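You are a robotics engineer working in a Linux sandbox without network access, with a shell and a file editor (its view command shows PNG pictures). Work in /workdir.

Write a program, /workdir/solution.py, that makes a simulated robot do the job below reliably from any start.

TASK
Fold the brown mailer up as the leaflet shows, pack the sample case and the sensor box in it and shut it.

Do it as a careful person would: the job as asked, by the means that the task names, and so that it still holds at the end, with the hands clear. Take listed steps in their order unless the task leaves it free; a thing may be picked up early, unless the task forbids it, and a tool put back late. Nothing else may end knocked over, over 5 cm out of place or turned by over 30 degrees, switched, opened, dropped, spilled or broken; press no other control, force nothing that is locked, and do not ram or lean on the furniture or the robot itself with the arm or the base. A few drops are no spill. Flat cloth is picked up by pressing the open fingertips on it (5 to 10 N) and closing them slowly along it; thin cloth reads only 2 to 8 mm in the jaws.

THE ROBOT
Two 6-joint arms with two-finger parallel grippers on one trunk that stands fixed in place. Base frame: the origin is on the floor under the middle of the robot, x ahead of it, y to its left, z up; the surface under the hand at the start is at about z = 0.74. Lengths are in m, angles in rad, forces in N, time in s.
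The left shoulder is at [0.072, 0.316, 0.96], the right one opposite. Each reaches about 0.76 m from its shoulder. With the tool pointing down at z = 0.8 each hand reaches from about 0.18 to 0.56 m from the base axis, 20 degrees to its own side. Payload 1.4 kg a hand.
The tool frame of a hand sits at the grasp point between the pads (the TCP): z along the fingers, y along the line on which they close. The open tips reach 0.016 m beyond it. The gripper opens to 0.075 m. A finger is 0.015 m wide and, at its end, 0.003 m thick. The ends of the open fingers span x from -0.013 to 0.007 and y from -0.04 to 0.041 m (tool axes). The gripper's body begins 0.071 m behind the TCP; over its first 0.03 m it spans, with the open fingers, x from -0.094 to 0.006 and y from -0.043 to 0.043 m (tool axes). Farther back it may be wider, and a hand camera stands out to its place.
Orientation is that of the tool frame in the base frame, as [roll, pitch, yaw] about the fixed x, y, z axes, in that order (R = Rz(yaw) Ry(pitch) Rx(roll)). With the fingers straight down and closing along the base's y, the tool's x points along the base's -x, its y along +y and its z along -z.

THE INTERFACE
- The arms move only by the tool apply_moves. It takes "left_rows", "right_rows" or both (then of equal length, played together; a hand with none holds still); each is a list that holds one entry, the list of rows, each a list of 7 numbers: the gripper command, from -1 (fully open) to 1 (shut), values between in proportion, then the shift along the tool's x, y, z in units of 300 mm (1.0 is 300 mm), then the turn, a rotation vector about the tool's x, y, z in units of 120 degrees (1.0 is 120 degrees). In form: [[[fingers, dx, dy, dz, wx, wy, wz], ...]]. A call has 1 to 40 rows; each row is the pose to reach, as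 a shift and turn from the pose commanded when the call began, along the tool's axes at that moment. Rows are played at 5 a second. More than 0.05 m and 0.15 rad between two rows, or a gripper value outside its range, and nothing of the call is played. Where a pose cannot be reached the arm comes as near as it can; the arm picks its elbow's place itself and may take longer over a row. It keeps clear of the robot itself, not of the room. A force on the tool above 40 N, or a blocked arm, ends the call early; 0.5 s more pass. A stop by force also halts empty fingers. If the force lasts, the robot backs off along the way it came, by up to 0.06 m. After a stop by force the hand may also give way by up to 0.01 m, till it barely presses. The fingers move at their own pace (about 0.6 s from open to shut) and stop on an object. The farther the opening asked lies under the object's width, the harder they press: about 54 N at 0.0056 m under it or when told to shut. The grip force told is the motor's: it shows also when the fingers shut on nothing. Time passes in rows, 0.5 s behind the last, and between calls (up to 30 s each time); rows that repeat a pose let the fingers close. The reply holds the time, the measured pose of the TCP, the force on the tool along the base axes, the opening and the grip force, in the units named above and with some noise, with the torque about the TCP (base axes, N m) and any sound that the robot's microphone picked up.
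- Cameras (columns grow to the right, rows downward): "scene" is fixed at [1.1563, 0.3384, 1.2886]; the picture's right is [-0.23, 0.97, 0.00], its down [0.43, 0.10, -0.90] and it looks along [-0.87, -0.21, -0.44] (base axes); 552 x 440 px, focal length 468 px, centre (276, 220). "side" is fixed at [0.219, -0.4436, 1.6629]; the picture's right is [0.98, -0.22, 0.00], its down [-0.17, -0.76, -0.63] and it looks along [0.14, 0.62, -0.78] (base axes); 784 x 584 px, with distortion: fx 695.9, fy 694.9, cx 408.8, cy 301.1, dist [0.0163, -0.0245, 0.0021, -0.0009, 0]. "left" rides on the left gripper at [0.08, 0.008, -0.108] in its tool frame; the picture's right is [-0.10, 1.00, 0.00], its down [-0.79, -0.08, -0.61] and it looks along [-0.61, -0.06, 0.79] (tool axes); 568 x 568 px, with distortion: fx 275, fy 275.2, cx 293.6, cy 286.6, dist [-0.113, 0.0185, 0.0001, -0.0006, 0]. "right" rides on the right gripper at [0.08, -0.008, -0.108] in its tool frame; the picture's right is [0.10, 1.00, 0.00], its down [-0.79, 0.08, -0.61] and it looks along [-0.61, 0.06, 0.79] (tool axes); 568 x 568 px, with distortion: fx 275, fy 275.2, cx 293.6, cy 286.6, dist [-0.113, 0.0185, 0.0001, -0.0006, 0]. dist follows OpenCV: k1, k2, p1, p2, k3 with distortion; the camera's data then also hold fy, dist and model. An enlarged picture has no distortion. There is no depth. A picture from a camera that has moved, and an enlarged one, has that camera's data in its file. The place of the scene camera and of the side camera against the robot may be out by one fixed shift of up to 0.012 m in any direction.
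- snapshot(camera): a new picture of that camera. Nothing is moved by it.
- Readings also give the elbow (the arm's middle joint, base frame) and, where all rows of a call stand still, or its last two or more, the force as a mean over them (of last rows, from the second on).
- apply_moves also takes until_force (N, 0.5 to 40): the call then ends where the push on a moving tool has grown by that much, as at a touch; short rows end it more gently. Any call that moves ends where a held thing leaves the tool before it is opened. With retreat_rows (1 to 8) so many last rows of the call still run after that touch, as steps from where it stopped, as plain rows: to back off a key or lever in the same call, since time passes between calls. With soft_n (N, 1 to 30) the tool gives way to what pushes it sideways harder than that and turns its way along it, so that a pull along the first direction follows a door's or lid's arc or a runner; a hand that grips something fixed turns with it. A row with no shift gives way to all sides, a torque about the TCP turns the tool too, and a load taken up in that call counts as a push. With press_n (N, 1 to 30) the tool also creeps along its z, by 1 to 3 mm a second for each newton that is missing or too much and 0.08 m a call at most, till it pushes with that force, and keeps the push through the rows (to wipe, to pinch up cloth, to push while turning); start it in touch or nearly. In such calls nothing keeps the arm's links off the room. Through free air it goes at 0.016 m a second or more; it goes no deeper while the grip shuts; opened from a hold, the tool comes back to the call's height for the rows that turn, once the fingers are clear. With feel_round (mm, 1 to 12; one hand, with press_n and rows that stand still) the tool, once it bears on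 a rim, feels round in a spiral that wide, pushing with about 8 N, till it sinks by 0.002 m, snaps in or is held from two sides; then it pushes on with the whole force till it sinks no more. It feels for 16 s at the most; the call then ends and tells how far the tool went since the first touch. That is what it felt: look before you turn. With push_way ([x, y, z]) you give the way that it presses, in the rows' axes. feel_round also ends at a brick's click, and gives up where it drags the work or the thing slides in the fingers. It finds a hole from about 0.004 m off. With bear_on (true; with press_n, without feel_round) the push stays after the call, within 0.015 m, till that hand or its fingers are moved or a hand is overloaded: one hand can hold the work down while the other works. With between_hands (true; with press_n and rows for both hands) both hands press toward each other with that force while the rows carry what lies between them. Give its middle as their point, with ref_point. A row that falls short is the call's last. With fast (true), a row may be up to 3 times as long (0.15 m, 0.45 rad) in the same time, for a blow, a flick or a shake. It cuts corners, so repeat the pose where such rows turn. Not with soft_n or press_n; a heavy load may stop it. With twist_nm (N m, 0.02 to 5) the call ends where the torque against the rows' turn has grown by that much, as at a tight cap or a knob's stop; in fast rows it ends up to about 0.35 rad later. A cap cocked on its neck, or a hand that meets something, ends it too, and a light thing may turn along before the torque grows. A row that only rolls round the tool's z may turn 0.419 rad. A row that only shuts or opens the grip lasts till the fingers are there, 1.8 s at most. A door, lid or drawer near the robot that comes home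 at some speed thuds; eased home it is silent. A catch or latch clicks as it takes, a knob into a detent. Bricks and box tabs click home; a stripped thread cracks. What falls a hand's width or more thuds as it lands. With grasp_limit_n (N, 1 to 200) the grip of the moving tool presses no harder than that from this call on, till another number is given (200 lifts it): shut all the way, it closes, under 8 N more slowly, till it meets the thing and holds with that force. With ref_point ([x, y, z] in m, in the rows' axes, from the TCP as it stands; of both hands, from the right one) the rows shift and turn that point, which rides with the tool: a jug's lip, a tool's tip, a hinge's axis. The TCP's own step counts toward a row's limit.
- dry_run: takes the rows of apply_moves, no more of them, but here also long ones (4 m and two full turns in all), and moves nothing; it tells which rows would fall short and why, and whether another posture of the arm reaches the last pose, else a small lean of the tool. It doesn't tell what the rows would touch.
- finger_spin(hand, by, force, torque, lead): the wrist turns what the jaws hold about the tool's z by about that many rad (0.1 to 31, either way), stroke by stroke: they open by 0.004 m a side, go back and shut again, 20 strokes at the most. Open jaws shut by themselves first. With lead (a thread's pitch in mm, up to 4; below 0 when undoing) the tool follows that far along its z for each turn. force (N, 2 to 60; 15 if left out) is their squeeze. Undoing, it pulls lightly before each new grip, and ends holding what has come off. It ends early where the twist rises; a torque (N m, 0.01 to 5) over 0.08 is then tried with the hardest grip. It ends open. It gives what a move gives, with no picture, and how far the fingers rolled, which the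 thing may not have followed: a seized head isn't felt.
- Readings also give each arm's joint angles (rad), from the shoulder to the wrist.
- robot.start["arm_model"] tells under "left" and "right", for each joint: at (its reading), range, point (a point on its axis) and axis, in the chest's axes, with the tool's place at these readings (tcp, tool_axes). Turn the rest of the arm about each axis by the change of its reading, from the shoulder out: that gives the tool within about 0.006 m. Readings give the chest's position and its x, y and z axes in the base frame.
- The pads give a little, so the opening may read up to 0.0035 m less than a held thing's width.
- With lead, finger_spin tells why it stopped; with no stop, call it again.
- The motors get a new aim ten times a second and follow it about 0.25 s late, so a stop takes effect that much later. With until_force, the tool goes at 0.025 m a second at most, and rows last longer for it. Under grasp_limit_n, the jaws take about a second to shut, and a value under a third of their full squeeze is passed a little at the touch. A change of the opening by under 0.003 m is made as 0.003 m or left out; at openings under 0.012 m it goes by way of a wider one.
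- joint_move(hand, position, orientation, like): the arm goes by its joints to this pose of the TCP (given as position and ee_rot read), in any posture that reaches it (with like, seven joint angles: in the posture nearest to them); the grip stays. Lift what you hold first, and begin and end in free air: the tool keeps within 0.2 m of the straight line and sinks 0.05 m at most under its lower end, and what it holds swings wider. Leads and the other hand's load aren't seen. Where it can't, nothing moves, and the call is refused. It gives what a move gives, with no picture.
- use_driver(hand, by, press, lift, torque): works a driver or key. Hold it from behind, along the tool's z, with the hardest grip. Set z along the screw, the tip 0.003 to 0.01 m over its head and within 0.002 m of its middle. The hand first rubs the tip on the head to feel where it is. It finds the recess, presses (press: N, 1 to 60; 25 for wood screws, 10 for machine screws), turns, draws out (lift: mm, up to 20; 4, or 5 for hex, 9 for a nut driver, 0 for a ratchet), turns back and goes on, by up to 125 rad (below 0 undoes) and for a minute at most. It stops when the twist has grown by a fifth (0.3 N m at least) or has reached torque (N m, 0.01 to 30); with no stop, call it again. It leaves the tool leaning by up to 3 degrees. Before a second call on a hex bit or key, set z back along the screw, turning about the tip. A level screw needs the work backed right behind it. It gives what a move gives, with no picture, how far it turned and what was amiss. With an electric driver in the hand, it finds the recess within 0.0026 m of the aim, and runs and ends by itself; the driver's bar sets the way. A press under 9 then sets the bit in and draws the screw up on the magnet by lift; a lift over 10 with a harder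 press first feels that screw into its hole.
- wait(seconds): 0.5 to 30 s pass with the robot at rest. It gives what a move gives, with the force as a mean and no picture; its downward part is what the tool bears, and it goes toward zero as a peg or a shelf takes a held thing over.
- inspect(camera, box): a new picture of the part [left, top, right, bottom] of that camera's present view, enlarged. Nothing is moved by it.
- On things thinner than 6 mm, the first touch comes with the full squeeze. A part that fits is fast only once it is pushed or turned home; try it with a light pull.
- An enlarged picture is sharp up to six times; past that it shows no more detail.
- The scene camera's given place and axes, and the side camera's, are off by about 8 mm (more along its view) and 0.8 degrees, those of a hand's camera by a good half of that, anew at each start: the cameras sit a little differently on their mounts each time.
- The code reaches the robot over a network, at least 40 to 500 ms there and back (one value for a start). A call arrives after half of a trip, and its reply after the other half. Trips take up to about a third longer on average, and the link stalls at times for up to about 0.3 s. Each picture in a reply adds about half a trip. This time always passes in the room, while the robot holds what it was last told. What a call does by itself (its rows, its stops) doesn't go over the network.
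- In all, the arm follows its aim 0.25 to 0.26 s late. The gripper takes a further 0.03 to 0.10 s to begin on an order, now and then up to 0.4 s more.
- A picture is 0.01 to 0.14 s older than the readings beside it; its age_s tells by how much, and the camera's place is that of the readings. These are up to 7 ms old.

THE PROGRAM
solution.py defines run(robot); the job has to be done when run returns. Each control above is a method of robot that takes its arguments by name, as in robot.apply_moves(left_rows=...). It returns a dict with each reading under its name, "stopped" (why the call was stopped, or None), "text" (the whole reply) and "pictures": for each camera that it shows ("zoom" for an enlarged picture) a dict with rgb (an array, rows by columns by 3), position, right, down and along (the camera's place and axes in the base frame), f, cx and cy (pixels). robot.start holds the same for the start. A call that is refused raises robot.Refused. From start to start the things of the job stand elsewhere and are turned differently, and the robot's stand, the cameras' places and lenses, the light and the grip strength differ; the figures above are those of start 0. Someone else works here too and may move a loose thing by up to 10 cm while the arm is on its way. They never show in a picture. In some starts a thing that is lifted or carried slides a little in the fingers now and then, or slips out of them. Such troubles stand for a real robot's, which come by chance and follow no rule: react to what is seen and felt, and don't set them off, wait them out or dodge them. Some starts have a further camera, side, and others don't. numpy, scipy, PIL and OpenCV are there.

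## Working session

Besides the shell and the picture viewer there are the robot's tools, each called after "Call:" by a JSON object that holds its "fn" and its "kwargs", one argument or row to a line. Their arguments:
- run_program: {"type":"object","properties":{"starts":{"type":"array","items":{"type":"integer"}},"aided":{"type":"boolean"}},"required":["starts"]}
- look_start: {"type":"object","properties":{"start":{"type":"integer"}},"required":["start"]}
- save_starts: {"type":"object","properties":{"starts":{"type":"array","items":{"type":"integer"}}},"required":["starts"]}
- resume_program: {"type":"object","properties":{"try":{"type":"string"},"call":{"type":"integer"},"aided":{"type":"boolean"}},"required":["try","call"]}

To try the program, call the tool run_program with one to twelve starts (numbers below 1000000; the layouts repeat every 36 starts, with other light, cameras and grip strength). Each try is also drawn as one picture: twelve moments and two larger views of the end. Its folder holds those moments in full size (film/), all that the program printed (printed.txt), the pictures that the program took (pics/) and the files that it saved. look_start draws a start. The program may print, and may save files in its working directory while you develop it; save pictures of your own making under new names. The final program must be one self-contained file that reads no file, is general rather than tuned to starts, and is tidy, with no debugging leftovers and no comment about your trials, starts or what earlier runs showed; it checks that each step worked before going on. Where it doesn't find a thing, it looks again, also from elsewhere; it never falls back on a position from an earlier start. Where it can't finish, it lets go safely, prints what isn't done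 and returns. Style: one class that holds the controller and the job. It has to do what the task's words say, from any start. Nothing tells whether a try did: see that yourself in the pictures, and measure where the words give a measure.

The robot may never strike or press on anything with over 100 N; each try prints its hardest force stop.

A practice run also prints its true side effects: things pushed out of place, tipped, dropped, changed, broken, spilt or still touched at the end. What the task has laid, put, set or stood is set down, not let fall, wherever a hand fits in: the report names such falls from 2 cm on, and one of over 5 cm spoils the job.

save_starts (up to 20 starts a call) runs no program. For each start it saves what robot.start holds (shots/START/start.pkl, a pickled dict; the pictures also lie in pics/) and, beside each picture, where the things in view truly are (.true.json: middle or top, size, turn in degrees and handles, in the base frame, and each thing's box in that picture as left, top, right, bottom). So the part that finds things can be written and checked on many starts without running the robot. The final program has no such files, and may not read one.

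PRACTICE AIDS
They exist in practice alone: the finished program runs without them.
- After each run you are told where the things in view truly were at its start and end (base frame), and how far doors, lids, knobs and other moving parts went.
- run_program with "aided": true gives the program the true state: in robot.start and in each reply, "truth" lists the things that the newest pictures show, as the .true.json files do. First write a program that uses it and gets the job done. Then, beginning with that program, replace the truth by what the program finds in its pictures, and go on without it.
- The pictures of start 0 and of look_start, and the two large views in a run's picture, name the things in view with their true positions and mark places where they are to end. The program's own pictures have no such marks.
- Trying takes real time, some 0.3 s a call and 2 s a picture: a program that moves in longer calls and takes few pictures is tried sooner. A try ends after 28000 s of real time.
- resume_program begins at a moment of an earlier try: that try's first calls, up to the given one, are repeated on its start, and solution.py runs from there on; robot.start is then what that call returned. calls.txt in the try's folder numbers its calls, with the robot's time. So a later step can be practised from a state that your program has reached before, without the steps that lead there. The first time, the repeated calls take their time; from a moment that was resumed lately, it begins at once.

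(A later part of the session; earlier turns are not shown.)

Call:
{"fn": "run_program", "kwargs": {
  "starts": [180,181,183,184,188,190,195,200,203,204,207,212],
  "aided": true
}}

```text
start 180: the program ran to its end; ended at 1248 s after 536 calls; force stops 0; side effects: none; picture: runs/142_start180/film.png
truly, at the start (base frame, m): brown mailer middle [0.276, 0.125, 0.741], turned -59.0 degrees; sample case middle [0.415, 0.515, 0.749], turned 140.0 degrees; brown mailer inside top [0.279, 0.127, 0.743], turned -59.0 degrees; sensor box middle [0.397, -0.258, 0.75], turned -43.0 degrees; brown mailer left inner wall middle [0.166, 0.307, 0.741], turned to 0.0 degrees (shut 90.0, open 0.0); brown mailer left wall top middle [0.184, 0.276, 0.741], turned to 0.0 degrees (shut 90.0, open 0.0); brown mailer right inner wall middle [0.385, -0.057, 0.741], turned to 0.0 degrees (shut 90.0, open 0.0); brown mailer left back ear middle [0.29, 0.291, 0.741], turned to 0.0 degrees (shut 90.0, open 0.0); brown mailer right front ear middle [0.262, -0.041, 0.741], turned to -0.0 degrees (shut 90.0, open 0.0); brown mailer left lid wing middle [0.383, 0.331, 0.741], turned to 0.0 degrees (shut 90.0, open 0.0); brown mailer left outer wall middle [0.203, 0.246, 0.741], turned to 0.0 degrees (shut 90.0, open 0.0); brown mailer right wall top middle [0.367, -0.027, 0.741], turned to 0.0 degrees (shut 90.0, open 0.0); brown mailer right outer wall middle [0.349, 0.004, 0.741], turned to 0.0 degrees (shut 90.0, open 0.0)
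truly, at the end (base frame, m): brown mailer middle [0.402, -0.003, 0.741], turned -87.0 degrees; sample case middle [0.384, -0.003, 0.752], turned 94.0 degrees; sensor box middle [0.438, -0.004, 0.753], turned 93.0 degrees; brown mailer right wall top middle [0.407, -0.108, 0.806], turned to 93.0 degrees (shut 90.0, open 0.0); brown mailer left wall top middle [0.397, 0.102, 0.806], turned to 92.9 degrees (shut 90.0, open 0.0); brown mailer right outer wall middle [0.407, -0.112, 0.774], turned to 89.6 degrees (shut 90.0, open 0.0); brown mailer left outer wall middle [0.397, 0.105, 0.774], turned to 89.6 degrees (shut 90.0, open 0.0); brown mailer right lid wing middle [0.406, -0.101, 0.78], turned to 89.1 degrees (shut 90.0, open 0.0); brown mailer right inner wall middle [0.407, -0.105, 0.774], turned to 86.4 degrees (shut 90.0, open 0.0); brown mailer left lid wing middle [0.398, 0.094, 0.78], turned to 89.1 degrees (shut 90.0, open 0.0); brown mailer left inner wall middle [0.398, 0.098, 0.774], turned to 86.5 degrees (shut 90.0, open 0.0); brown mailer left back ear middle [0.433, 0.103, 0.772], turned to 89.6 degrees (shut 90.0, open 0.0); brown mailer lid middle [0.402, -0.003, 0.804], turned to 90.9 degrees (shut 90.0, open 0.0); brown mailer front wall middle [0.335, -0.006, 0.774], turned to 89.2 degrees (shut 90.0, open 0.0); brown mailer tuck flap middle [0.338, -0.006, 0.773], turned to 88.7 degrees (shut 90.0, open 0.0); brown mailer back wall middle [0.468, 0.0, 0.774], turned to 91.2 degrees (shut 90.0, open 0.0)
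truly, parts that move: brown mailer left inner wall turns from 90 (shut) to 0 (open) degrees: 0 at the start, 0 to 107.4 on the way, 86.5 at the end; brown mailer left wall top turns from 90 (shut) to 0 (open) degrees: 0 at the start, 0 to 99.1 on the way, 92.9 at the end; brown mailer right inner wall turns from 90 (shut) to 0 (open) degrees: 0 at the start, 0 to 108.5 on the way, 86.4 at the end; brown mailer left back ear turns from 90 (shut) to 0 (open) degrees: 0 at the start, 0 to 130.7 on the way, 89.6 at the end; brown mailer right front ear turns from 90 (shut) to 0 (open) degrees: -0 at the start, -0 to 131.9 on the way, 89.6 at the end; brown mailer left lid wing turns from 90 (shut) to 0 (open) degrees: 0 at the start, -0.3 to 95 on the way, 89.1 at the end; brown mailer left outer wall turns from 90 (shut) to 0 (open) degrees: 0 at the start, 0 to 110.3 on the way, 89.6 at the end; brown mailer right wall top turns from 90 (shut) to 0 (open) degrees: 0 at the start, 0 to 99.2 on the way, 93 at the end
Trying again to crease the blank: injected.
Trying again to fold the mailer up: injected.
Trying again to pack the things: injected.
Trying again to shut the lid: injected.
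The mailer is folded, packed and shut.

start 181: the program ran to its end; ended at 1360 s after 526 calls; force stops 0; side effects: none; picture: runs/142_start181/film.png
truly, at the start (base frame, m): brown mailer middle [0.411, 0.107, 0.741], turned 25.0 degrees; sample case middle [0.464, 0.479, 0.749], turned -102.0 degrees; brown mailer inside top [0.41, 0.11, 0.743], turned 25.0 degrees; sensor box middle [0.478, -0.228, 0.75], turned -177.0 degrees; brown mailer lid middle [0.327, 0.284, 0.741], turned to 0.0 degrees (shut 90.0, open 0.0); brown mailer right lid wing middle [0.436, 0.337, 0.741], turned to 0.0 degrees (shut 90.0, open 0.0); brown mailer back wall middle [0.369, 0.196, 0.741], turned to -0.0 degrees (shut 90.0, open 0.0); brown mailer tuck flap middle [0.287, 0.369, 0.741], turned to -0.0 degrees (shut 90.0, open 0.0); brown mailer right back ear middle [0.491, 0.253, 0.741], turned to 0.0 degrees (shut 90.0, open 0.0); brown mailer left lid wing middle [0.217, 0.233, 0.741], turned to 0.0 degrees (shut 90.0, open 0.0); brown mailer left back ear middle [0.248, 0.137, 0.741], turned to 0.0 degrees (shut 90.0, open 0.0); brown mailer right outer wall middle [0.539, 0.167, 0.741], turned to 0.0 degrees (shut 90.0, open 0.0); brown mailer right wall top middle [0.571, 0.183, 0.741], turned to 0.0 degrees (shut 90.0, open 0.0); brown mailer right inner wall middle [0.603, 0.198, 0.741], turned to 0.0 degrees (shut 90.0, open 0.0); brown mailer left outer wall middle [0.284, 0.046, 0.741], turned to 0.0 degrees (shut 90.0, open 0.0); brown mailer left wall top middle [0.252, 0.03, 0.741], turned to 0.0 degrees (shut 90.0, open 0.0)
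truly, at the end (base frame, m): brown mailer middle [0.403, -0.005, 0.741], turned -88.0 degrees; sample case middle [0.388, -0.006, 0.752], turned 93.0 degrees; brown mailer inside top [0.407, -0.005, 0.743], turned -88.0 degrees; sensor box middle [0.441, -0.008, 0.753], turned -88.0 degrees; brown mailer right wall top middle [0.406, -0.11, 0.806], turned to 93.0 degrees (shut 90.0, open 0.0); brown mailer left wall top middle [0.4, 0.1, 0.806], turned to 93.0 degrees (shut 90.0, open 0.0); brown mailer right outer wall middle [0.406, -0.113, 0.774], turned to 89.6 degrees (shut 90.0, open 0.0); brown mailer right front ear middle [0.369, -0.111, 0.773], turned to 89.6 degrees (shut 90.0, open 0.0); brown mailer right lid wing middle [0.405, -0.102, 0.78], turned to 89.1 degrees (shut 90.0, open 0.0); brown mailer right inner wall middle [0.406, -0.106, 0.774], turned to 86.3 degrees (shut 90.0, open 0.0); brown mailer left outer wall middle [0.4, 0.104, 0.774], turned to 89.6 degrees (shut 90.0, open 0.0); brown mailer left front ear middle [0.363, 0.099, 0.773], turned to 89.6 degrees (shut 90.0, open 0.0); brown mailer left lid wing middle [0.4, 0.092, 0.78], turned to 89.1 degrees (shut 90.0, open 0.0); brown mailer right back ear middle [0.441, -0.109, 0.772], turned to 89.6 degrees (shut 90.0, open 0.0); brown mailer left inner wall middle [0.4, 0.096, 0.774], turned to 86.4 degrees (shut 90.0, open 0.0); brown mailer left back ear middle [0.436, 0.101, 0.772], turned to 89.6 degrees (shut 90.0, open 0.0)
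truly, parts that move: brown mailer lid turns from 90 (shut) to 0 (open) degrees: 0 at the start, -0.8 to 90.9 on the way, 90.9 at the end; brown mailer right lid wing turns from 90 (shut) to 0 (open) degrees: 0 at the start, 0 to 93.5 on the way, 89.1 at the end; brown mailer back wall turns from 90 (shut) to 0 (open) degrees: -0 at the start, -0 to 92 on the way, 91.2 at the end; brown mailer tuck flap turns from 90 (shut) to 0 (open) degrees: -0 at the start, -0.3 to 126.6 on the way, 88.8 at the end; brown mailer right back ear turns from 90 (shut) to 0 (open) degrees: 0 at the start, 0 to 129.7 on the way, 89.6 at the end; brown mailer left lid wing turns from 90 (shut) to 0 (open) degrees: 0 at the start, -0.3 to 94.1 on the way, 89.1 at the end; brown mailer left back ear turns from 90 (shut) to 0 (open) degrees: 0 at the start, 0 to 128.7 on the way, 89.6 at the end; brown mailer right outer wall turns from 90 (shut) to 0 (open) degrees: 0 at the start, 0 to 107.5 on the way, 89.6 at the end
Trying again to crease the blank: injected.
Trying again to fold the mailer up: injected.
Trying again to pack the things: injected.
The mailer is folded, packed and shut.

start 183: the program ran to its end; ended at 1473 s after 585 calls; force stops 1, the hardest at 40 N; side effects: none; picture: runs/142_start183/film.png
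truly, at the start (base frame, m): brown mailer middle [0.397, 0.145, 0.741], turned 21.0 degrees; sample case middle [0.482, 0.516, 0.749], turned 35.0 degrees; brown mailer inside top [0.396, 0.148, 0.743], turned 21.0 degrees; sensor box middle [0.437, -0.248, 0.75], turned -94.0 degrees; brown mailer left front ear middle [0.307, 0.004, 0.741], turned to -0.0 degrees (shut 90.0, open 0.0); brown mailer left wall top middle [0.233, 0.08, 0.741], turned to 0.0 degrees (shut 90.0, open 0.0); brown mailer left inner wall middle [0.2, 0.067, 0.741], turned to 0.0 degrees (shut 90.0, open 0.0); brown mailer left outer wall middle [0.266, 0.093, 0.741], turned to 0.0 degrees (shut 90.0, open 0.0); brown mailer front wall middle [0.433, 0.053, 0.741], turned to 0.0 degrees (shut 90.0, open 0.0); brown mailer tuck flap middle [0.292, 0.415, 0.741], turned to -0.0 degrees (shut 90.0, open 0.0); brown mailer left back ear middle [0.236, 0.187, 0.741], turned to 0.0 degrees (shut 90.0, open 0.0); brown mailer lid middle [0.326, 0.328, 0.741], turned to 0.0 degrees (shut 90.0, open 0.0); brown mailer back wall middle [0.361, 0.237, 0.741], turned to -0.0 degrees (shut 90.0, open 0.0); brown mailer right lid wing middle [0.438, 0.373, 0.741], turned to 0.0 degrees (shut 90.0, open 0.0); brown mailer left lid wing middle [0.212, 0.285, 0.741], turned to 0.0 degrees (shut 90.0, open 0.0); brown mailer right front ear middle [0.559, 0.103, 0.741], turned to -0.0 degrees (shut 90.0, open 0.0)
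truly, at the end (base frame, m): brown mailer middle [0.4, -0.006, 0.741], turned -88.0 degrees; sample case middle [0.386, -0.02, 0.752], turned -90.0 degrees; brown mailer inside top [0.404, -0.006, 0.743], turned -88.0 degrees; sensor box middle [0.439, -0.018, 0.753], turned -88.0 degrees; brown mailer right wall top middle [0.404, -0.111, 0.806], turned to 93.3 degrees (shut 90.0, open 0.0); brown mailer left wall top middle [0.396, 0.099, 0.806], turned to 93.1 degrees (shut 90.0, open 0.0); brown mailer right outer wall middle [0.404, -0.114, 0.774], turned to 89.6 degrees (shut 90.0, open 0.0); brown mailer right front ear middle [0.367, -0.112, 0.773], turned to 89.6 degrees (shut 90.0, open 0.0); brown mailer right lid wing middle [0.403, -0.103, 0.78], turned to 89.1 degrees (shut 90.0, open 0.0); brown mailer right inner wall middle [0.403, -0.107, 0.774], turned to 86.0 degrees (shut 90.0, open 0.0); brown mailer left outer wall middle [0.396, 0.103, 0.774], turned to 89.6 degrees (shut 90.0, open 0.0); brown mailer right back ear middle [0.439, -0.11, 0.772], turned to 89.6 degrees (shut 90.0, open 0.0); brown mailer left lid wing middle [0.396, 0.091, 0.78], turned to 89.1 degrees (shut 90.0, open 0.0); brown mailer left front ear middle [0.359, 0.098, 0.773], turned to 89.6 degrees (shut 90.0, open 0.0); brown mailer left inner wall middle [0.396, 0.095, 0.774], turned to 86.3 degrees (shut 90.0, open 0.0); brown mailer left back ear middle [0.432, 0.1, 0.772], turned to 89.6 degrees (shut 90.0, open 0.0)
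truly, parts that move: brown mailer left front ear turns from 90 (shut) to 0 (open) degrees: -0 at the start, -0 to 132.2 on the way, 89.6 at the end; brown mailer left wall top turns from 90 (shut) to 0 (open) degrees: 0 at the start, 0 to 99.3 on the way, 93.1 at the end; brown mailer left inner wall turns from 90 (shut) to 0 (open) degrees: 0 at the start, 0 to 105.6 on the way, 86.3 at the end; brown mailer left outer wall turns from 90 (shut) to 0 (open) degrees: 0 at the start, 0 to 109.3 on the way, 89.6 at the end; brown mailer front wall turns from 90 (shut) to 0 (open) degrees: 0 at the start, -1 to 92 on the way, 89.2 at the end; brown mailer tuck flap turns from 90 (shut) to 0 (open) degrees: -0 at the start, -1.1 to 124.2 on the way, 88.7 at the end; brown mailer left back ear turns from 90 (shut) to 0 (open) degrees: 0 at the start, 0 to 127.3 on the way, 89.6 at the end; brown mailer lid turns from 90 (shut) to 0 (open) degrees: 0 at the start, -1.5 to 90.9 on the way, 90.9 at the end
Trying again to crease the blank: injected.
Trying again to fold the mailer up: injected.
Trying again to pack the things: injected.
Trying again to shut the lid: injected.
Trying again to shut the lid: a hand met something: stopped in row 4 (right hand): the force on the tool passed its limit at 40 N (the readings are from after the stop); the commanded pose is now the measured one.
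Trying again to shut the lid: the fingers missed the card.
Stopped: the fingers missed the card. Still to do: shut the lid.

start 184: the program ran to its end; ended at 913 s after 342 calls; force stops 0; side effects: none; picture: runs/142_start184/film.png
truly, at the start (base frame, m): brown mailer middle [0.467, 0.093, 0.741], turned -165.0 degrees; sample case middle [0.374, 0.407, 0.749], turned -57.0 degrees; brown mailer inside top [0.468, 0.09, 0.743], turned -165.0 degrees; sensor box middle [0.461, -0.361, 0.75], turned 82.0 degrees; brown mailer right front ear middle [0.311, 0.153, 0.741], turned to -0.0 degrees (shut 90.0, open 0.0); brown mailer front wall middle [0.441, 0.189, 0.741], turned to 0.0 degrees (shut 90.0, open 0.0); brown mailer right outer wall middle [0.331, 0.057, 0.741], turned to -0.0 degrees (shut 90.0, open 0.0); brown mailer right wall top middle [0.296, 0.048, 0.741], turned to -0.0 degrees (shut 90.0, open 0.0); brown mailer right inner wall middle [0.262, 0.038, 0.741], turned to -0.0 degrees (shut 90.0, open 0.0); brown mailer left front ear middle [0.572, 0.223, 0.741], turned to -0.0 degrees (shut 90.0, open 0.0); brown mailer right back ear middle [0.362, -0.036, 0.741], turned to 0.0 degrees (shut 90.0, open 0.0); brown mailer back wall middle [0.492, -0.002, 0.741], turned to -0.0 degrees (shut 90.0, open 0.0); brown mailer left outer wall middle [0.603, 0.13, 0.741], turned to 0.0 degrees (shut 90.0, open 0.0); brown mailer right lid wing middle [0.401, -0.129, 0.741], turned to 0.0 degrees (shut 90.0, open 0.0); brown mailer left wall top middle [0.638, 0.139, 0.741], turned to 0.0 degrees (shut 90.0, open 0.0); brown mailer tuck flap middle [0.542, -0.187, 0.741], turned to -0.0 degrees (shut 90.0, open 0.0)
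truly, at the end (base frame, m): brown mailer middle [0.374, -0.006, 0.767], turned -90.0 degrees; sample case middle [0.374, 0.407, 0.749], turned -57.0 degrees; brown mailer inside top [0.378, -0.006, 0.767], turned -90.0 degrees; sensor box middle [0.461, -0.361, 0.75], turned 82.0 degrees; brown mailer right inner wall middle [0.404, -0.18, 0.841], turned to 10.3 degrees (shut 90.0, open 0.0); brown mailer left inner wall middle [0.402, 0.175, 0.835], turned to 11.9 degrees (shut 90.0, open 0.0); brown mailer right wall top middle [0.393, -0.162, 0.813], turned to 3.7 degrees (shut 90.0, open 0.0); brown mailer left wall top middle [0.391, 0.155, 0.808], turned to 4.2 degrees (shut 90.0, open 0.0); brown mailer right front ear middle [0.331, -0.122, 0.829], turned to 67.0 degrees (shut 90.0, open 0.0); brown mailer left front ear middle [0.331, 0.111, 0.829], turned to 66.3 degrees (shut 90.0, open 0.0); brown mailer right outer wall middle [0.383, -0.137, 0.789], turned to 45.9 degrees (shut 90.0, open 0.0); brown mailer left outer wall middle [0.382, 0.128, 0.786], turned to 40.0 degrees (shut 90.0, open 0.0); brown mailer right back ear middle [0.466, -0.123, 0.769], turned to 66.1 degrees (shut 90.0, open 0.0); brown mailer left back ear middle [0.466, 0.113, 0.768], turned to 62.8 degrees (shut 90.0, open 0.0); brown mailer front wall middle [0.304, -0.006, 0.824], turned to 53.3 degrees (shut 90.0, open 0.0); brown mailer right lid wing middle [0.566, -0.127, 0.742], turned to 0.0 degrees (shut 90.0, open 0.0)
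truly, parts that move: brown mailer right front ear turns from 90 (shut) to 0 (open) degrees: -0 at the start, -0 to 130.8 on the way, 67 at the end; brown mailer front wall turns from 90 (shut) to 0 (open) degrees: 0 at the start, -0.1 to 92 on the way, 53.3 at the end; brown mailer right outer wall turns from 90 (shut) to 0 (open) degrees: -0 at the start, -0 to 110.5 on the way, 45.9 at the end; brown mailer right wall top turns from 90 (shut) to 0 (open) degrees: -0 at the start, -0 to 16.6 on the way, 3.7 at the end; brown mailer right inner wall turns from 90 (shut) to 0 (open) degrees: -0 at the start, -0 to 26.8 on the way, 10.3 at the end; brown mailer left front ear turns from 90 (shut) to 0 (open) degrees: -0 at the start, -0 to 130.3 on the way, 66.3 at the end; brown mailer right back ear turns from 90 (shut) to 0 (open) degrees: 0 at the start, 0 to 130.3 on the way, 66.1 at the end; brown mailer back wall turns from 90 (shut) to 0 (open) degrees: -0 at the start, -0.2 to 63.3 on the way, 22.5 at the end
Trying again to crease the blank: injected.
Trying again to fold the mailer up: injected.
Trying again to fold the mailer up: the back wall is out of reach.
Trying again to fold the mailer up: cannot find the mailer.
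Stopped: cannot find the mailer. Still to do: fold the mailer up, pack the things, shut the lid.

start 188: the program ran to its end; ended at 1610 s after 666 calls; force stops 0; side effects: none; picture: runs/142_start188/film.png
truly, at the start (base frame, m): brown mailer middle [0.535, 0.203, 0.741], turned 97.0 degrees; sample case middle [0.545, 0.495, 0.749], turned -177.0 degrees; brown mailer inside top [0.531, 0.202, 0.743], turned 97.0 degrees; sensor box middle [0.704, -0.14, 0.75], turned 39.0 degrees; brown mailer right lid wing middle [0.324, 0.299, 0.741], turned to 0.0 degrees (shut 90.0, open 0.0); brown mailer right back ear middle [0.421, 0.325, 0.741], turned to 0.0 degrees (shut 90.0, open 0.0); brown mailer right inner wall middle [0.509, 0.413, 0.741], turned to 0.0 degrees (shut 90.0, open 0.0); brown mailer right wall top middle [0.513, 0.378, 0.741], turned to 0.0 degrees (shut 90.0, open 0.0); brown mailer tuck flap middle [0.247, 0.168, 0.741], turned to -0.0 degrees (shut 90.0, open 0.0)
truly, at the end (base frame, m): brown mailer middle [0.403, -0.004, 0.741], turned -89.0 degrees; sample case middle [0.388, -0.008, 0.752], turned 95.0 degrees; sensor box middle [0.443, -0.009, 0.753], turned 93.0 degrees; brown mailer right wall top middle [0.404, -0.109, 0.806], turned to 93.2 degrees (shut 90.0, open 0.0); brown mailer left wall top middle [0.401, 0.101, 0.806], turned to 93.0 degrees (shut 90.0, open 0.0); brown mailer right outer wall middle [0.404, -0.112, 0.774], turned to 89.6 degrees (shut 90.0, open 0.0); brown mailer right front ear middle [0.367, -0.109, 0.773], turned to 89.6 degrees (shut 90.0, open 0.0); brown mailer right lid wing middle [0.404, -0.101, 0.78], turned to 89.1 degrees (shut 90.0, open 0.0);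 brown mailer right inner wall middle [0.404, -0.105, 0.774], turned to 86.2 degrees (shut 90.0, open 0.0); brown mailer left outer wall middle [0.401, 0.105, 0.774], turned to 89.6 degrees (shut 90.0, open 0.0); brown mailer right back ear middle [0.44, -0.108, 0.772], turned to 89.6 degrees (shut 90.0, open 0.0); brown mailer left front ear middle [0.364, 0.101, 0.773], turned to 89.6 degrees (shut 90.0, open 0.0); brown mailer left lid wing middle [0.401, 0.094, 0.78], turned to 89.1 degrees (shut 90.0, open 0.0); brown mailer left inner wall middle [0.401, 0.098, 0.774], turned to 86.4 degrees (shut 90.0, open 0.0); brown mailer left back ear middle [0.437, 0.102, 0.772], turned to 89.6 degrees (shut 90.0, open 0.0); brown mailer lid middle [0.403, -0.004, 0.804], turned to 90.9 degrees (shut 90.0, open 0.0)
truly, parts that move: brown mailer right lid wing turns from 90 (shut) to 0 (open) degrees: 0 at the start, -0.7 to 93.9 on the way, 89.1 at the end; brown mailer right back ear turns from 90 (shut) to 0 (open) degrees: 0 at the start, 0 to 130.1 on the way, 89.6 at the end; brown mailer right inner wall turns from 90 (shut) to 0 (open) degrees: 0 at the start, 0 to 110.1 on the way, 86.2 at the end; brown mailer right wall top turns from 90 (shut) to 0 (open) degrees: 0 at the start, 0 to 98.2 on the way, 93.2 at the end; brown mailer tuck flap turns from 90 (shut) to 0 (open) degrees: -0 at the start, -0.1 to 127.9 on the way, 88.7 at the end; brown mailer left inner wall turns from 90 (shut) to 0 (open) degrees: 0 at the start, 0 to 110 on the way, 86.4 at the end; brown mailer left lid wing turns from 90 (shut) to 0 (open) degrees: 0 at the start, 0 to 93.8 on the way, 89.1 at the end; brown mailer left back ear turns from 90 (shut) to 0 (open) degrees: 0 at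 the start, 0 to 129.4 on the way, 89.6 at the end
Trying again to crease the blank: injected.
Trying again to fold the mailer up: injected.
Trying again to pack the things: injected.
Trying again to shut the lid: injected.
Trying again to shut the lid: the fingers missed the card.
Trying again to shut the lid: the fingers missed the card.
Stopped: the fingers missed the card. Still to do: shut the lid.

start 190: the program ran to its end; ended at 1334 s after 605 calls; force stops 0; side effects: none; picture: runs/142_start190/film.png
truly, at the start (base frame, m): brown mailer middle [0.363, 0.046, 0.741], turned -61.0 degrees; sample case middle [0.341, 0.342, 0.749], turned -8.0 degrees; brown mailer inside top [0.367, 0.048, 0.743], turned -61.0 degrees; sensor box middle [0.374, -0.322, 0.75], turned -145.0 degrees; brown mailer left back ear middle [0.385, 0.211, 0.741], turned to 0.0 degrees (shut 90.0, open 0.0); brown mailer left outer wall middle [0.296, 0.17, 0.741], turned to 0.0 degrees (shut 90.0, open 0.0); brown mailer left wall top middle [0.279, 0.201, 0.741], turned to 0.0 degrees (shut 90.0, open 0.0); brown mailer left inner wall middle [0.262, 0.232, 0.741], turned to 0.0 degrees (shut 90.0, open 0.0); brown mailer left lid wing middle [0.479, 0.247, 0.741], turned to 0.0 degrees (shut 90.0, open 0.0); brown mailer left front ear middle [0.213, 0.118, 0.741], turned to -0.0 degrees (shut 90.0, open 0.0); brown mailer back wall middle [0.45, 0.093, 0.741], turned to -0.0 degrees (shut 90.0, open 0.0); brown mailer right front ear middle [0.342, -0.119, 0.741], turned to -0.0 degrees (shut 90.0, open 0.0); brown mailer front wall middle [0.276, -0.001, 0.741], turned to 0.0 degrees (shut 90.0, open 0.0); brown mailer lid middle [0.536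, 0.14, 0.741], turned to -0.0 degrees (shut 90.0, open 0.0); brown mailer right outer wall middle [0.43, -0.078, 0.741], turned to 0.0 degrees (shut 90.0, open 0.0); brown mailer right wall top middle [0.448, -0.11, 0.741], turned to 0.0 degrees (shut 90.0, open 0.0)
truly, at the end (base frame, m): brown mailer middle [0.4, -0.007, 0.741], turned -90.0 degrees; sample case middle [0.38, -0.006, 0.752], turned 93.0 degrees; brown mailer inside top [0.404, -0.007, 0.743], turned -90.0 degrees; sensor box middle [0.436, -0.008, 0.753], turned -89.0 degrees; brown mailer right wall top middle [0.401, -0.112, 0.806], turned to 93.0 degrees (shut 90.0, open 0.0); brown mailer left wall top middle [0.4, 0.098, 0.806], turned to 93.0 degrees (shut 90.0, open 0.0); brown mailer right outer wall middle [0.401, -0.116, 0.774], turned to 89.6 degrees (shut 90.0, open 0.0); brown mailer right front ear middle [0.364, -0.113, 0.773], turned to 89.6 degrees (shut 90.0, open 0.0); brown mailer right lid wing middle [0.401, -0.105, 0.78], turned to 89.1 degrees (shut 90.0, open 0.0); brown mailer right inner wall middle [0.401, -0.109, 0.774], turned to 86.3 degrees (shut 90.0, open 0.0); brown mailer left outer wall middle [0.4, 0.101, 0.774], turned to 89.6 degrees (shut 90.0, open 0.0); brown mailer left front ear middle [0.363, 0.098, 0.773], turned to 89.6 degrees (shut 90.0, open 0.0); brown mailer right back ear middle [0.437, -0.112, 0.772], turned to 89.6 degrees (shut 90.0, open 0.0); brown mailer left lid wing middle [0.4, 0.09, 0.78], turned to 89.1 degrees (shut 90.0, open 0.0); brown mailer left inner wall middle [0.4, 0.094, 0.774], turned to 86.4 degrees (shut 90.0, open 0.0); brown mailer left back ear middle [0.436, 0.098, 0.772], turned to 89.6 degrees (shut 90.0,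 open 0.0)
truly, parts that move: brown mailer left back ear turns from 90 (shut) to 0 (open) degrees: 0 at the start, 0 to 129.2 on the way, 89.6 at the end; brown mailer left outer wall turns from 90 (shut) to 0 (open) degrees: 0 at the start, 0 to 110.8 on the way, 89.6 at the end; brown mailer left wall top turns from 90 (shut) to 0 (open) degrees: 0 at the start, 0 to 99.8 on the way, 93 at the end; brown mailer left inner wall turns from 90 (shut) to 0 (open) degrees: 0 at the start, 0 to 110 on the way, 86.4 at the end; brown mailer left lid wing turns from 90 (shut) to 0 (open) degrees: 0 at the start, 0 to 95 on the way, 89.1 at the end; brown mailer left front ear turns from 90 (shut) to 0 (open) degrees: -0 at the start, -0 to 129.9 on the way, 89.6 at the end; brown mailer back wall turns from 90 (shut) to 0 (open) degrees: -0 at the start, -0 to 91.6 on the way, 91.1 at the end; brown mailer right front ear turns from 90 (shut) to 0 (open) degrees: -0 at the start, -0 to 133.7 on the way, 89.6 at the end
Trying again to crease the blank: injected.
Trying again to fold the mailer up: injected.
Trying again to pack the things: injected.
Trying again to pack the things: the sample case slipped out.
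The mailer is folded, packed and shut.

start 195: the program ran to its end; ended at 1128 s after 475 calls; force stops 0; side effects: none; picture: runs/142_start195/film.png
truly, at the start (base frame, m): brown mailer middle [0.351, -0.065, 0.741], turned -79.0 degrees; sample case middle [0.529, 0.374, 0.749], turned -117.0 degrees; brown mailer inside top [0.355, -0.065, 0.743], turned -79.0 degrees; sensor box middle [0.582, -0.263, 0.75], turned 125.0 degrees; brown mailer left inner wall middle [0.309, 0.143, 0.741], turned to 0.0 degrees (shut 90.0, open 0.0); brown mailer left wall top middle [0.316, 0.108, 0.741], turned to 0.0 degrees (shut 90.0, open 0.0); brown mailer left back ear middle [0.42, 0.086, 0.741], turned to 0.0 degrees (shut 90.0, open 0.0); brown mailer left outer wall middle [0.323, 0.073, 0.741], turned to 0.0 degrees (shut 90.0, open 0.0); brown mailer left lid wing middle [0.521, 0.092, 0.741], turned to 0.0 degrees (shut 90.0, open 0.0); brown mailer left front ear middle [0.228, 0.048, 0.741], turned to -0.0 degrees (shut 90.0, open 0.0); brown mailer back wall middle [0.448, -0.046, 0.741], turned to -0.0 degrees (shut 90.0, open 0.0); brown mailer lid middle [0.543, -0.027, 0.741], turned to -0.0 degrees (shut 90.0, open 0.0); brown mailer front wall middle [0.254, -0.085, 0.741], turned to 0.0 degrees (shut 90.0, open 0.0); brown mailer right inner wall middle [0.392, -0.273, 0.741], turned to 0.0 degrees (shut 90.0, open 0.0); brown mailer right front ear middle [0.281, -0.217, 0.741], turned to -0.0 degrees (shut 90.0, open 0.0); brown mailer right wall top middle [0.385, -0.239, 0.741], turned to 0.0 degrees (shut 90.0, open 0.0)
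truly, at the end (base frame, m): brown mailer middle [0.4, -0.005, 0.741], turned -87.0 degrees; sample case middle [0.381, -0.007, 0.752], turned 94.0 degrees; brown mailer inside top [0.404, -0.005, 0.743], turned -87.0 degrees; sensor box middle [0.434, -0.006, 0.753], turned -86.0 degrees; brown mailer right wall top middle [0.406, -0.11, 0.806], turned to 93.2 degrees (shut 90.0, open 0.0); brown mailer left wall top middle [0.394, 0.1, 0.806], turned to 93.0 degrees (shut 90.0, open 0.0); brown mailer right outer wall middle [0.406, -0.113, 0.774], turned to 89.6 degrees (shut 90.0, open 0.0); brown mailer right front ear middle [0.369, -0.112, 0.773], turned to 89.6 degrees (shut 90.0, open 0.0); brown mailer right lid wing middle [0.405, -0.102, 0.78], turned to 89.1 degrees (shut 90.0, open 0.0); brown mailer left outer wall middle [0.394, 0.103, 0.774], turned to 89.6 degrees (shut 90.0, open 0.0); brown mailer right inner wall middle [0.406, -0.106, 0.774], turned to 86.2 degrees (shut 90.0, open 0.0); brown mailer left lid wing middle [0.394, 0.092, 0.78], turned to 89.1 degrees (shut 90.0, open 0.0); brown mailer left front ear middle [0.357, 0.098, 0.773], turned to 89.6 degrees (shut 90.0, open 0.0); brown mailer left inner wall middle [0.394, 0.096, 0.774], turned to 86.4 degrees (shut 90.0, open 0.0); brown mailer right back ear middle [0.442, -0.108, 0.772], turned to 89.6 degrees (shut 90.0, open 0.0); brown mailer left back ear middle [0.43, 0.102, 0.772], turned to 89.6 degrees (shut 90.0, open 0.0)
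truly, parts that move: brown mailer left inner wall turns from 90 (shut) to 0 (open) degrees: 0 at the start, 0 to 109.2 on the way, 86.4 at the end; brown mailer left wall top turns from 90 (shut) to 0 (open) degrees: 0 at the start, 0 to 99.3 on the way, 93 at the end; brown mailer left back ear turns from 90 (shut) to 0 (open) degrees: 0 at the start, 0 to 128.5 on the way, 89.6 at the end; brown mailer left outer wall turns from 90 (shut) to 0 (open) degrees: 0 at the start, 0 to 110 on the way, 89.6 at the end; brown mailer left lid wing turns from 90 (shut) to 0 (open) degrees: 0 at the start, -0.1 to 93.4 on the way, 89.1 at the end; brown mailer left front ear turns from 90 (shut) to 0 (open) degrees: -0 at the start, -0 to 132.4 on the way, 89.6 at the end; brown mailer back wall turns from 90 (shut) to 0 (open) degrees: -0 at the start, -0.3 to 92 on the way, 91.2 at the end; brown mailer lid turns from 90 (shut) to 0 (open) degrees: -0 at the start, -0.6 to 90.9 on the way, 90.9 at the end
Trying again to crease the blank: injected.
Trying again to fold the mailer up: injected.
Trying again to pack the things: injected.
The mailer is folded, packed and shut.

start 200: the program ran to its end; ended at 1140 s after 480 calls; force stops 0; side effects: none; picture: runs/142_start200/film.png
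truly, at the start (base frame, m): brown mailer middle [0.319, 0.089, 0.741], turned -106.0 degrees; sample case middle [0.253, 0.493, 0.749], turned 40.0 degrees; brown mailer inside top [0.322, 0.088, 0.743], turned -106.0 degrees; sensor box middle [0.411, -0.365, 0.75], turned 54.0 degrees; brown mailer left wall top middle [0.367, 0.26, 0.741], turned to 0.0 degrees (shut 90.0, open 0.0); brown mailer left inner wall middle [0.377, 0.294, 0.741], turned to 0.0 degrees (shut 90.0, open 0.0); brown mailer left outer wall middle [0.357, 0.225, 0.741], turned to 0.0 degrees (shut 90.0, open 0.0); brown mailer left front ear middle [0.261, 0.246, 0.741], turned to -0.0 degrees (shut 90.0, open 0.0); brown mailer left back ear middle [0.449, 0.192, 0.741], turned to 0.0 degrees (shut 90.0, open 0.0); brown mailer front wall middle [0.224, 0.116, 0.741], turned to 0.0 degrees (shut 90.0, open 0.0); brown mailer back wall middle [0.414, 0.062, 0.741], turned to -0.0 degrees (shut 90.0, open 0.0); brown mailer left lid wing middle [0.542, 0.152, 0.741], turned to 0.0 degrees (shut 90.0, open 0.0); brown mailer lid middle [0.508, 0.036, 0.741], turned to -0.0 degrees (shut 90.0, open 0.0); brown mailer right outer wall middle [0.28, -0.046, 0.741], turned to 0.0 degrees (shut 90.0, open 0.0); brown mailer right front ear middle [0.188, -0.014, 0.741], turned to -0.0 degrees (shut 90.0, open 0.0); brown mailer right inner wall middle [0.261, -0.115, 0.741], turned to 0.0 degrees (shut 90.0, open 0.0)
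truly, at the end (base frame, m): brown mailer middle [0.4, -0.006, 0.741], turned -88.0 degrees; sample case middle [0.382, -0.002, 0.752], turned -82.0 degrees; brown mailer inside top [0.404, -0.006, 0.743], turned -88.0 degrees; sensor box middle [0.438, -0.008, 0.753], turned -86.0 degrees; brown mailer right wall top middle [0.403, -0.111, 0.806], turned to 93.1 degrees (shut 90.0, open 0.0); brown mailer left wall top middle [0.397, 0.099, 0.806], turned to 93.6 degrees (shut 90.0, open 0.0); brown mailer right outer wall middle [0.403, -0.114, 0.774], turned to 89.6 degrees (shut 90.0, open 0.0); brown mailer right front ear middle [0.366, -0.112, 0.773], turned to 89.6 degrees (shut 90.0, open 0.0); brown mailer right lid wing middle [0.403, -0.103, 0.78], turned to 89.1 degrees (shut 90.0, open 0.0); brown mailer right inner wall middle [0.403, -0.107, 0.774], turned to 86.2 degrees (shut 90.0, open 0.0); brown mailer left outer wall middle [0.397, 0.103, 0.774], turned to 89.6 degrees (shut 90.0, open 0.0); brown mailer left front ear middle [0.36, 0.098, 0.773], turned to 89.6 degrees (shut 90.0, open 0.0); brown mailer left lid wing middle [0.397, 0.092, 0.78], turned to 89.1 degrees (shut 90.0, open 0.0); brown mailer left inner wall middle [0.397, 0.096, 0.774], turned to 85.8 degrees (shut 90.0, open 0.0); brown mailer left back ear middle [0.433, 0.1, 0.772], turned to 89.6 degrees (shut 90.0, open 0.0); brown mailer lid middle [0.4, -0.006, 0.804], turned to 90.9 degrees (shut 90.0, open 0.0)
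truly, parts that move: brown mailer left wall top turns from 90 (shut) to 0 (open) degrees: 0 at the start, 0 to 99.9 on the way, 93.6 at the end; brown mailer left inner wall turns from 90 (shut) to 0 (open) degrees: 0 at the start, 0 to 106.5 on the way, 85.8 at the end; brown mailer left outer wall turns from 90 (shut) to 0 (open) degrees: 0 at the start, 0 to 110 on the way, 89.6 at the end; brown mailer left front ear turns from 90 (shut) to 0 (open) degrees: -0 at the start, -0 to 132.8 on the way, 89.6 at the end; brown mailer left back ear turns from 90 (shut) to 0 (open) degrees: 0 at the start, 0 to 130 on the way, 89.6 at the end; brown mailer front wall turns from 90 (shut) to 0 (open) degrees: 0 at the start, 0 to 92 on the way, 89.2 at the end; brown mailer back wall turns from 90 (shut) to 0 (open) degrees: -0 at the start, -0 to 92 on the way, 91.1 at the end; brown mailer left lid wing turns from 90 (shut) to 0 (open) degrees: 0 at the start, -2 to 93.9 on the way, 89.1 at the end
Trying again to crease the blank: injected.
Trying again to fold the mailer up: injected.
Trying again to pack the things: injected.
Trying again to shut the lid: injected.
The mailer is folded, packed and shut.

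start 203: the program ran to its end; ended at 1577 s after 597 calls; force stops 2, the hardest at 57 N; side effects: none; picture: runs/142_start203/film.png
truly, at the start (base frame, m): brown mailer middle [0.358, 0.316, 0.741], turned 154.0 degrees; sample case middle [0.289, 0.573, 0.749], turned -20.0 degrees; brown mailer inside top [0.357, 0.312, 0.743], turned 154.0 degrees; sensor box middle [0.484, -0.257, 0.75], turned 41.0 degrees; brown mailer front wall middle [0.401, 0.405, 0.741], turned to 0.0 degrees (shut 90.0, open 0.0); brown mailer right outer wall middle [0.231, 0.377, 0.741], turned to -0.0 degrees (shut 90.0, open 0.0); brown mailer right front ear middle [0.279, 0.462, 0.741], turned to -0.0 degrees (shut 90.0, open 0.0); brown mailer right wall top middle [0.199, 0.392, 0.741], turned to -0.0 degrees (shut 90.0, open 0.0); brown mailer back wall middle [0.315, 0.226, 0.741], turned to -0.0 degrees (shut 90.0, open 0.0); brown mailer right back ear middle [0.194, 0.286, 0.741], turned to 0.0 degrees (shut 90.0, open 0.0); brown mailer right inner wall middle [0.167, 0.408, 0.741], turned to -0.0 degrees (shut 90.0, open 0.0); brown mailer left front ear middle [0.522, 0.346, 0.741], turned to -0.0 degrees (shut 90.0, open 0.0); brown mailer left outer wall middle [0.485, 0.255, 0.741], turned to 0.0 degrees (shut 90.0, open 0.0); brown mailer left wall top middle [0.518, 0.239, 0.741], turned to 0.0 degrees (shut 90.0, open 0.0); brown mailer left back ear middle [0.438, 0.169, 0.741], turned to 0.0 degrees (shut 90.0, open 0.0); brown mailer lid middle [0.273, 0.139, 0.741], turned to -0.0 degrees (shut 90.0, open 0.0)
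truly, at the end (base frame, m): brown mailer middle [0.337, -0.019, 0.741], turned -106.0 degrees; sample case middle [0.289, 0.573, 0.749], turned -20.0 degrees; brown mailer inside top [0.341, -0.02, 0.743], turned -106.0 degrees; sensor box middle [0.458, -0.375, 0.75], turned 30.0 degrees; brown mailer right lid wing middle [0.48, -0.188, 0.799], turned to -0.5 degrees (shut 90.0, open 0.0); brown mailer right inner wall middle [0.304, -0.133, 0.833], turned to 12.2 degrees (shut 90.0, open 0.0); brown mailer left inner wall middle [0.392, 0.167, 0.786], turned to 40.0 degrees (shut 90.0, open 0.0); brown mailer right wall top middle [0.299, -0.15, 0.803], turned to 47.0 degrees (shut 90.0, open 0.0); brown mailer right back ear middle [0.384, -0.148, 0.782], turned to 80.1 degrees (shut 90.0, open 0.0); brown mailer left wall top middle [0.387, 0.148, 0.758], turned to 5.5 degrees (shut 90.0, open 0.0); brown mailer right outer wall middle [0.303, -0.137, 0.771], turned to 62.9 degrees (shut 90.0, open 0.0); brown mailer left front ear middle [0.308, 0.12, 0.78], turned to 48.3 degrees (shut 90.0, open 0.0); brown mailer left outer wall middle [0.377, 0.115, 0.749], turned to 13.6 degrees (shut 90.0, open 0.0); brown mailer right front ear middle [0.248, -0.106, 0.784], turned to 82.1 degrees (shut 90.0, open 0.0); brown mailer left back ear middle [0.45, 0.072, 0.779], turned to 62.3 degrees (shut 90.0, open 0.0); brown mailer lid middle [0.513, -0.071, 0.799], turned to -1.8 degrees (shut 90.0, open 0.0)
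truly, parts that move: brown mailer front wall turns from 90 (shut) to 0 (open) degrees: 0 at the start, -0.2 to 92.1 on the way, 53.1 at the end; brown mailer right outer wall turns from 90 (shut) to 0 (open) degrees: -0 at the start, -0.1 to 121.6 on the way, 62.9 at the end; brown mailer right front ear turns from 90 (shut) to 0 (open) degrees: -0 at the start, -0 to 155.2 on the way, 82.1 at the end; brown mailer right wall top turns from 90 (shut) to 0 (open) degrees: -0 at the start, -0 to 85 on the way, 47 at the end; brown mailer back wall turns from 90 (shut) to 0 (open) degrees: -0 at the start, -0 to 92 on the way, 27.1 at the end; brown mailer right back ear turns from 90 (shut) to 0 (open) degrees: 0 at the start, 0 to 149.5 on the way, 80.1 at the end; brown mailer right inner wall turns from 90 (shut) to 0 (open) degrees: -0 at the start, -0 to 27.7 on the way, 12.2 at the end; brown mailer left front ear turns from 90 (shut) to 0 (open) degrees: -0 at the start, -0 to 135.5 on the way, 48.3 at the end
Trying again to crease the blank: injected.
Trying again to fold the mailer up: injected.
Trying again to fold the mailer up: the mailer is not where it was.
Trying again to fold the mailer up: the mailer is not where it was.
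Stopped: a hand met something: stopped in row 25 (right hand): the force on the tool passed its limit at 57 N (the readings are from after the stop); the commanded pose is now the measured one. Still to do: fold the mailer up, pack the things, shut the lid.

start 204: the program ran to its end; ended at 1317 s after 566 calls; force stops 0; side effects: none; picture: runs/142_start204/film.png
truly, at the start (base frame, m): brown mailer middle [0.375, -0.133, 0.741], turned 33.0 degrees; sample case middle [0.352, 0.318, 0.749], turned -15.0 degrees; brown mailer inside top [0.373, -0.129, 0.743], turned 33.0 degrees; sensor box middle [0.329, -0.409, 0.75], turned 6.0 degrees; brown mailer left front ear middle [0.315, -0.288, 0.741], turned to -0.0 degrees (shut 90.0, open 0.0); brown mailer lid middle [0.268, 0.032, 0.741], turned to 0.0 degrees (shut 90.0, open 0.0); brown mailer tuck flap middle [0.217, 0.111, 0.741], turned to -0.0 degrees (shut 90.0, open 0.0); brown mailer right lid wing middle [0.369, 0.099, 0.741], turned to 0.0 degrees (shut 90.0, open 0.0); brown mailer left outer wall middle [0.256, -0.209, 0.741], turned to 0.0 degrees (shut 90.0, open 0.0); brown mailer left wall top middle [0.226, -0.229, 0.741], turned to 0.0 degrees (shut 90.0, open 0.0); brown mailer back wall middle [0.321, -0.049, 0.741], turned to -0.0 degrees (shut 90.0, open 0.0); brown mailer front wall middle [0.429, -0.216, 0.741], turned to 0.0 degrees (shut 90.0, open 0.0); brown mailer left inner wall middle [0.197, -0.248, 0.741], turned to 0.0 degrees (shut 90.0, open 0.0); brown mailer left lid wing middle [0.165, -0.033, 0.741], turned to 0.0 degrees (shut 90.0, open 0.0); brown mailer right back ear middle [0.435, 0.023, 0.741], turned to 0.0 degrees (shut 90.0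, open 0.0); brown mailer left back ear middle [0.208, -0.124, 0.741], turned to 0.0 degrees (shut 90.0, open 0.0)
truly, at the end (base frame, m): brown mailer middle [0.396, 0.002, 0.741], turned -83.0 degrees; sample case middle [0.377, -0.011, 0.752], turned -80.0 degrees; sensor box middle [0.431, -0.005, 0.753], turned 99.0 degrees; brown mailer left lid wing middle [0.382, 0.098, 0.826], turned to 88.1 degrees (shut 90.0, open 0.0); brown mailer right lid wing middle [0.407, -0.096, 0.826], turned to 88.1 degrees (shut 90.0, open 0.0); brown mailer left wall top middle [0.382, 0.106, 0.806], turned to 93.1 degrees (shut 90.0, open 0.0); brown mailer right wall top middle [0.409, -0.103, 0.806], turned to 93.3 degrees (shut 90.0, open 0.0); brown mailer right front ear middle [0.374, -0.107, 0.772], turned to 89.6 degrees (shut 90.0, open 0.0); brown mailer left outer wall middle [0.382, 0.109, 0.774], turned to 89.6 degrees (shut 90.0, open 0.0); brown mailer right outer wall middle [0.41, -0.106, 0.774], turned to 89.6 degrees (shut 90.0, open 0.0); brown mailer left back ear middle [0.419, 0.11, 0.773], turned to 89.6 degrees (shut 90.0, open 0.0); brown mailer left inner wall middle [0.383, 0.102, 0.774], turned to 86.3 degrees (shut 90.0, open 0.0); brown mailer right inner wall middle [0.409, -0.099, 0.774], turned to 86.1 degrees (shut 90.0, open 0.0); brown mailer left front ear middle [0.347, 0.101, 0.772], turned to 89.6 degrees (shut 90.0, open 0.0); brown mailer right back ear middle [0.446, -0.098, 0.773], turned to 89.6 degrees (shut 90.0, open 0.0); brown mailer tuck flap middle [0.332, -0.007, 0.873], turned to 58.0 degrees (shut 90.0, open 0.0)
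truly, parts that move: brown mailer left front ear turns from 90 (shut) to 0 (open) degrees: -0 at the start, -0 to 132.9 on the way, 89.6 at the end; brown mailer lid turns from 90 (shut) to 0 (open) degrees: 0 at the start, -2.1 to 73.4 on the way, 53.4 at the end; brown mailer tuck flap turns from 90 (shut) to 0 (open) degrees: -0 at the start, -0.1 to 100.4 on the way, 58 at the end; brown mailer right lid wing turns from 90 (shut) to 0 (open) degrees: 0 at the start, 0 to 93.8 on the way, 88.1 at the end; brown mailer left outer wall turns from 90 (shut) to 0 (open) degrees: 0 at the start, 0 to 104.6 on the way, 89.6 at the end; brown mailer left wall top turns from 90 (shut) to 0 (open) degrees: 0 at the start, 0 to 98.2 on the way, 93.1 at the end; brown mailer back wall turns from 90 (shut) to 0 (open) degrees: -0 at the start, -0.4 to 92 on the way, 90.1 at the end; brown mailer front wall turns from 90 (shut) to 0 (open) degrees: 0 at the start, 0 to 92 on the way, 90.9 at the end
Trying again to crease the blank: injected.
Trying again to fold the mailer up: injected.
Trying again to pack the things: injected.
Trying again to shut the lid: the flap does not bend in.
Trying again to shut the lid: the flap does not bend in.
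Trying again to shut the lid: the flap does not bend in.
Stopped: injected. Still to do: shut the lid.

start 207: the program ran to its end; ended at 1422 s after 611 calls; force stops 0; side effects: none; picture: runs/142_start207/film.png
truly, at the start (base frame, m): brown mailer middle [0.539, 0.043, 0.741], turned 94.0 degrees; sample case middle [0.388, 0.29, 0.749], turned -143.0 degrees; brown mailer inside top [0.535, 0.043, 0.743], turned 94.0 degrees; sensor box middle [0.537, -0.27, 0.75], turned 165.0 degrees; brown mailer tuck flap middle [0.249, 0.022, 0.741], turned to -0.0 degrees (shut 90.0, open 0.0); brown mailer right lid wing middle [0.333, 0.15, 0.741], turned to 0.0 degrees (shut 90.0, open 0.0); brown mailer lid middle [0.343, 0.029, 0.741], turned to 0.0 degrees (shut 90.0, open 0.0); brown mailer right back ear middle [0.432, 0.171, 0.741], turned to 0.0 degrees (shut 90.0, open 0.0); brown mailer back wall middle [0.44, 0.036, 0.741], turned to -0.0 degrees (shut 90.0, open 0.0); brown mailer left lid wing middle [0.35, -0.092, 0.741], turned to 0.0 degrees (shut 90.0, open 0.0); brown mailer left back ear middle [0.451, -0.099, 0.741], turned to 0.0 degrees (shut 90.0, open 0.0); brown mailer right outer wall middle [0.529, 0.184, 0.741], turned to 0.0 degrees (shut 90.0, open 0.0); brown mailer right wall top middle [0.526, 0.219, 0.741], turned to 0.0 degrees (shut 90.0, open 0.0); brown mailer right inner wall middle [0.524, 0.255, 0.741], turned to 0.0 degrees (shut 90.0, open 0.0)
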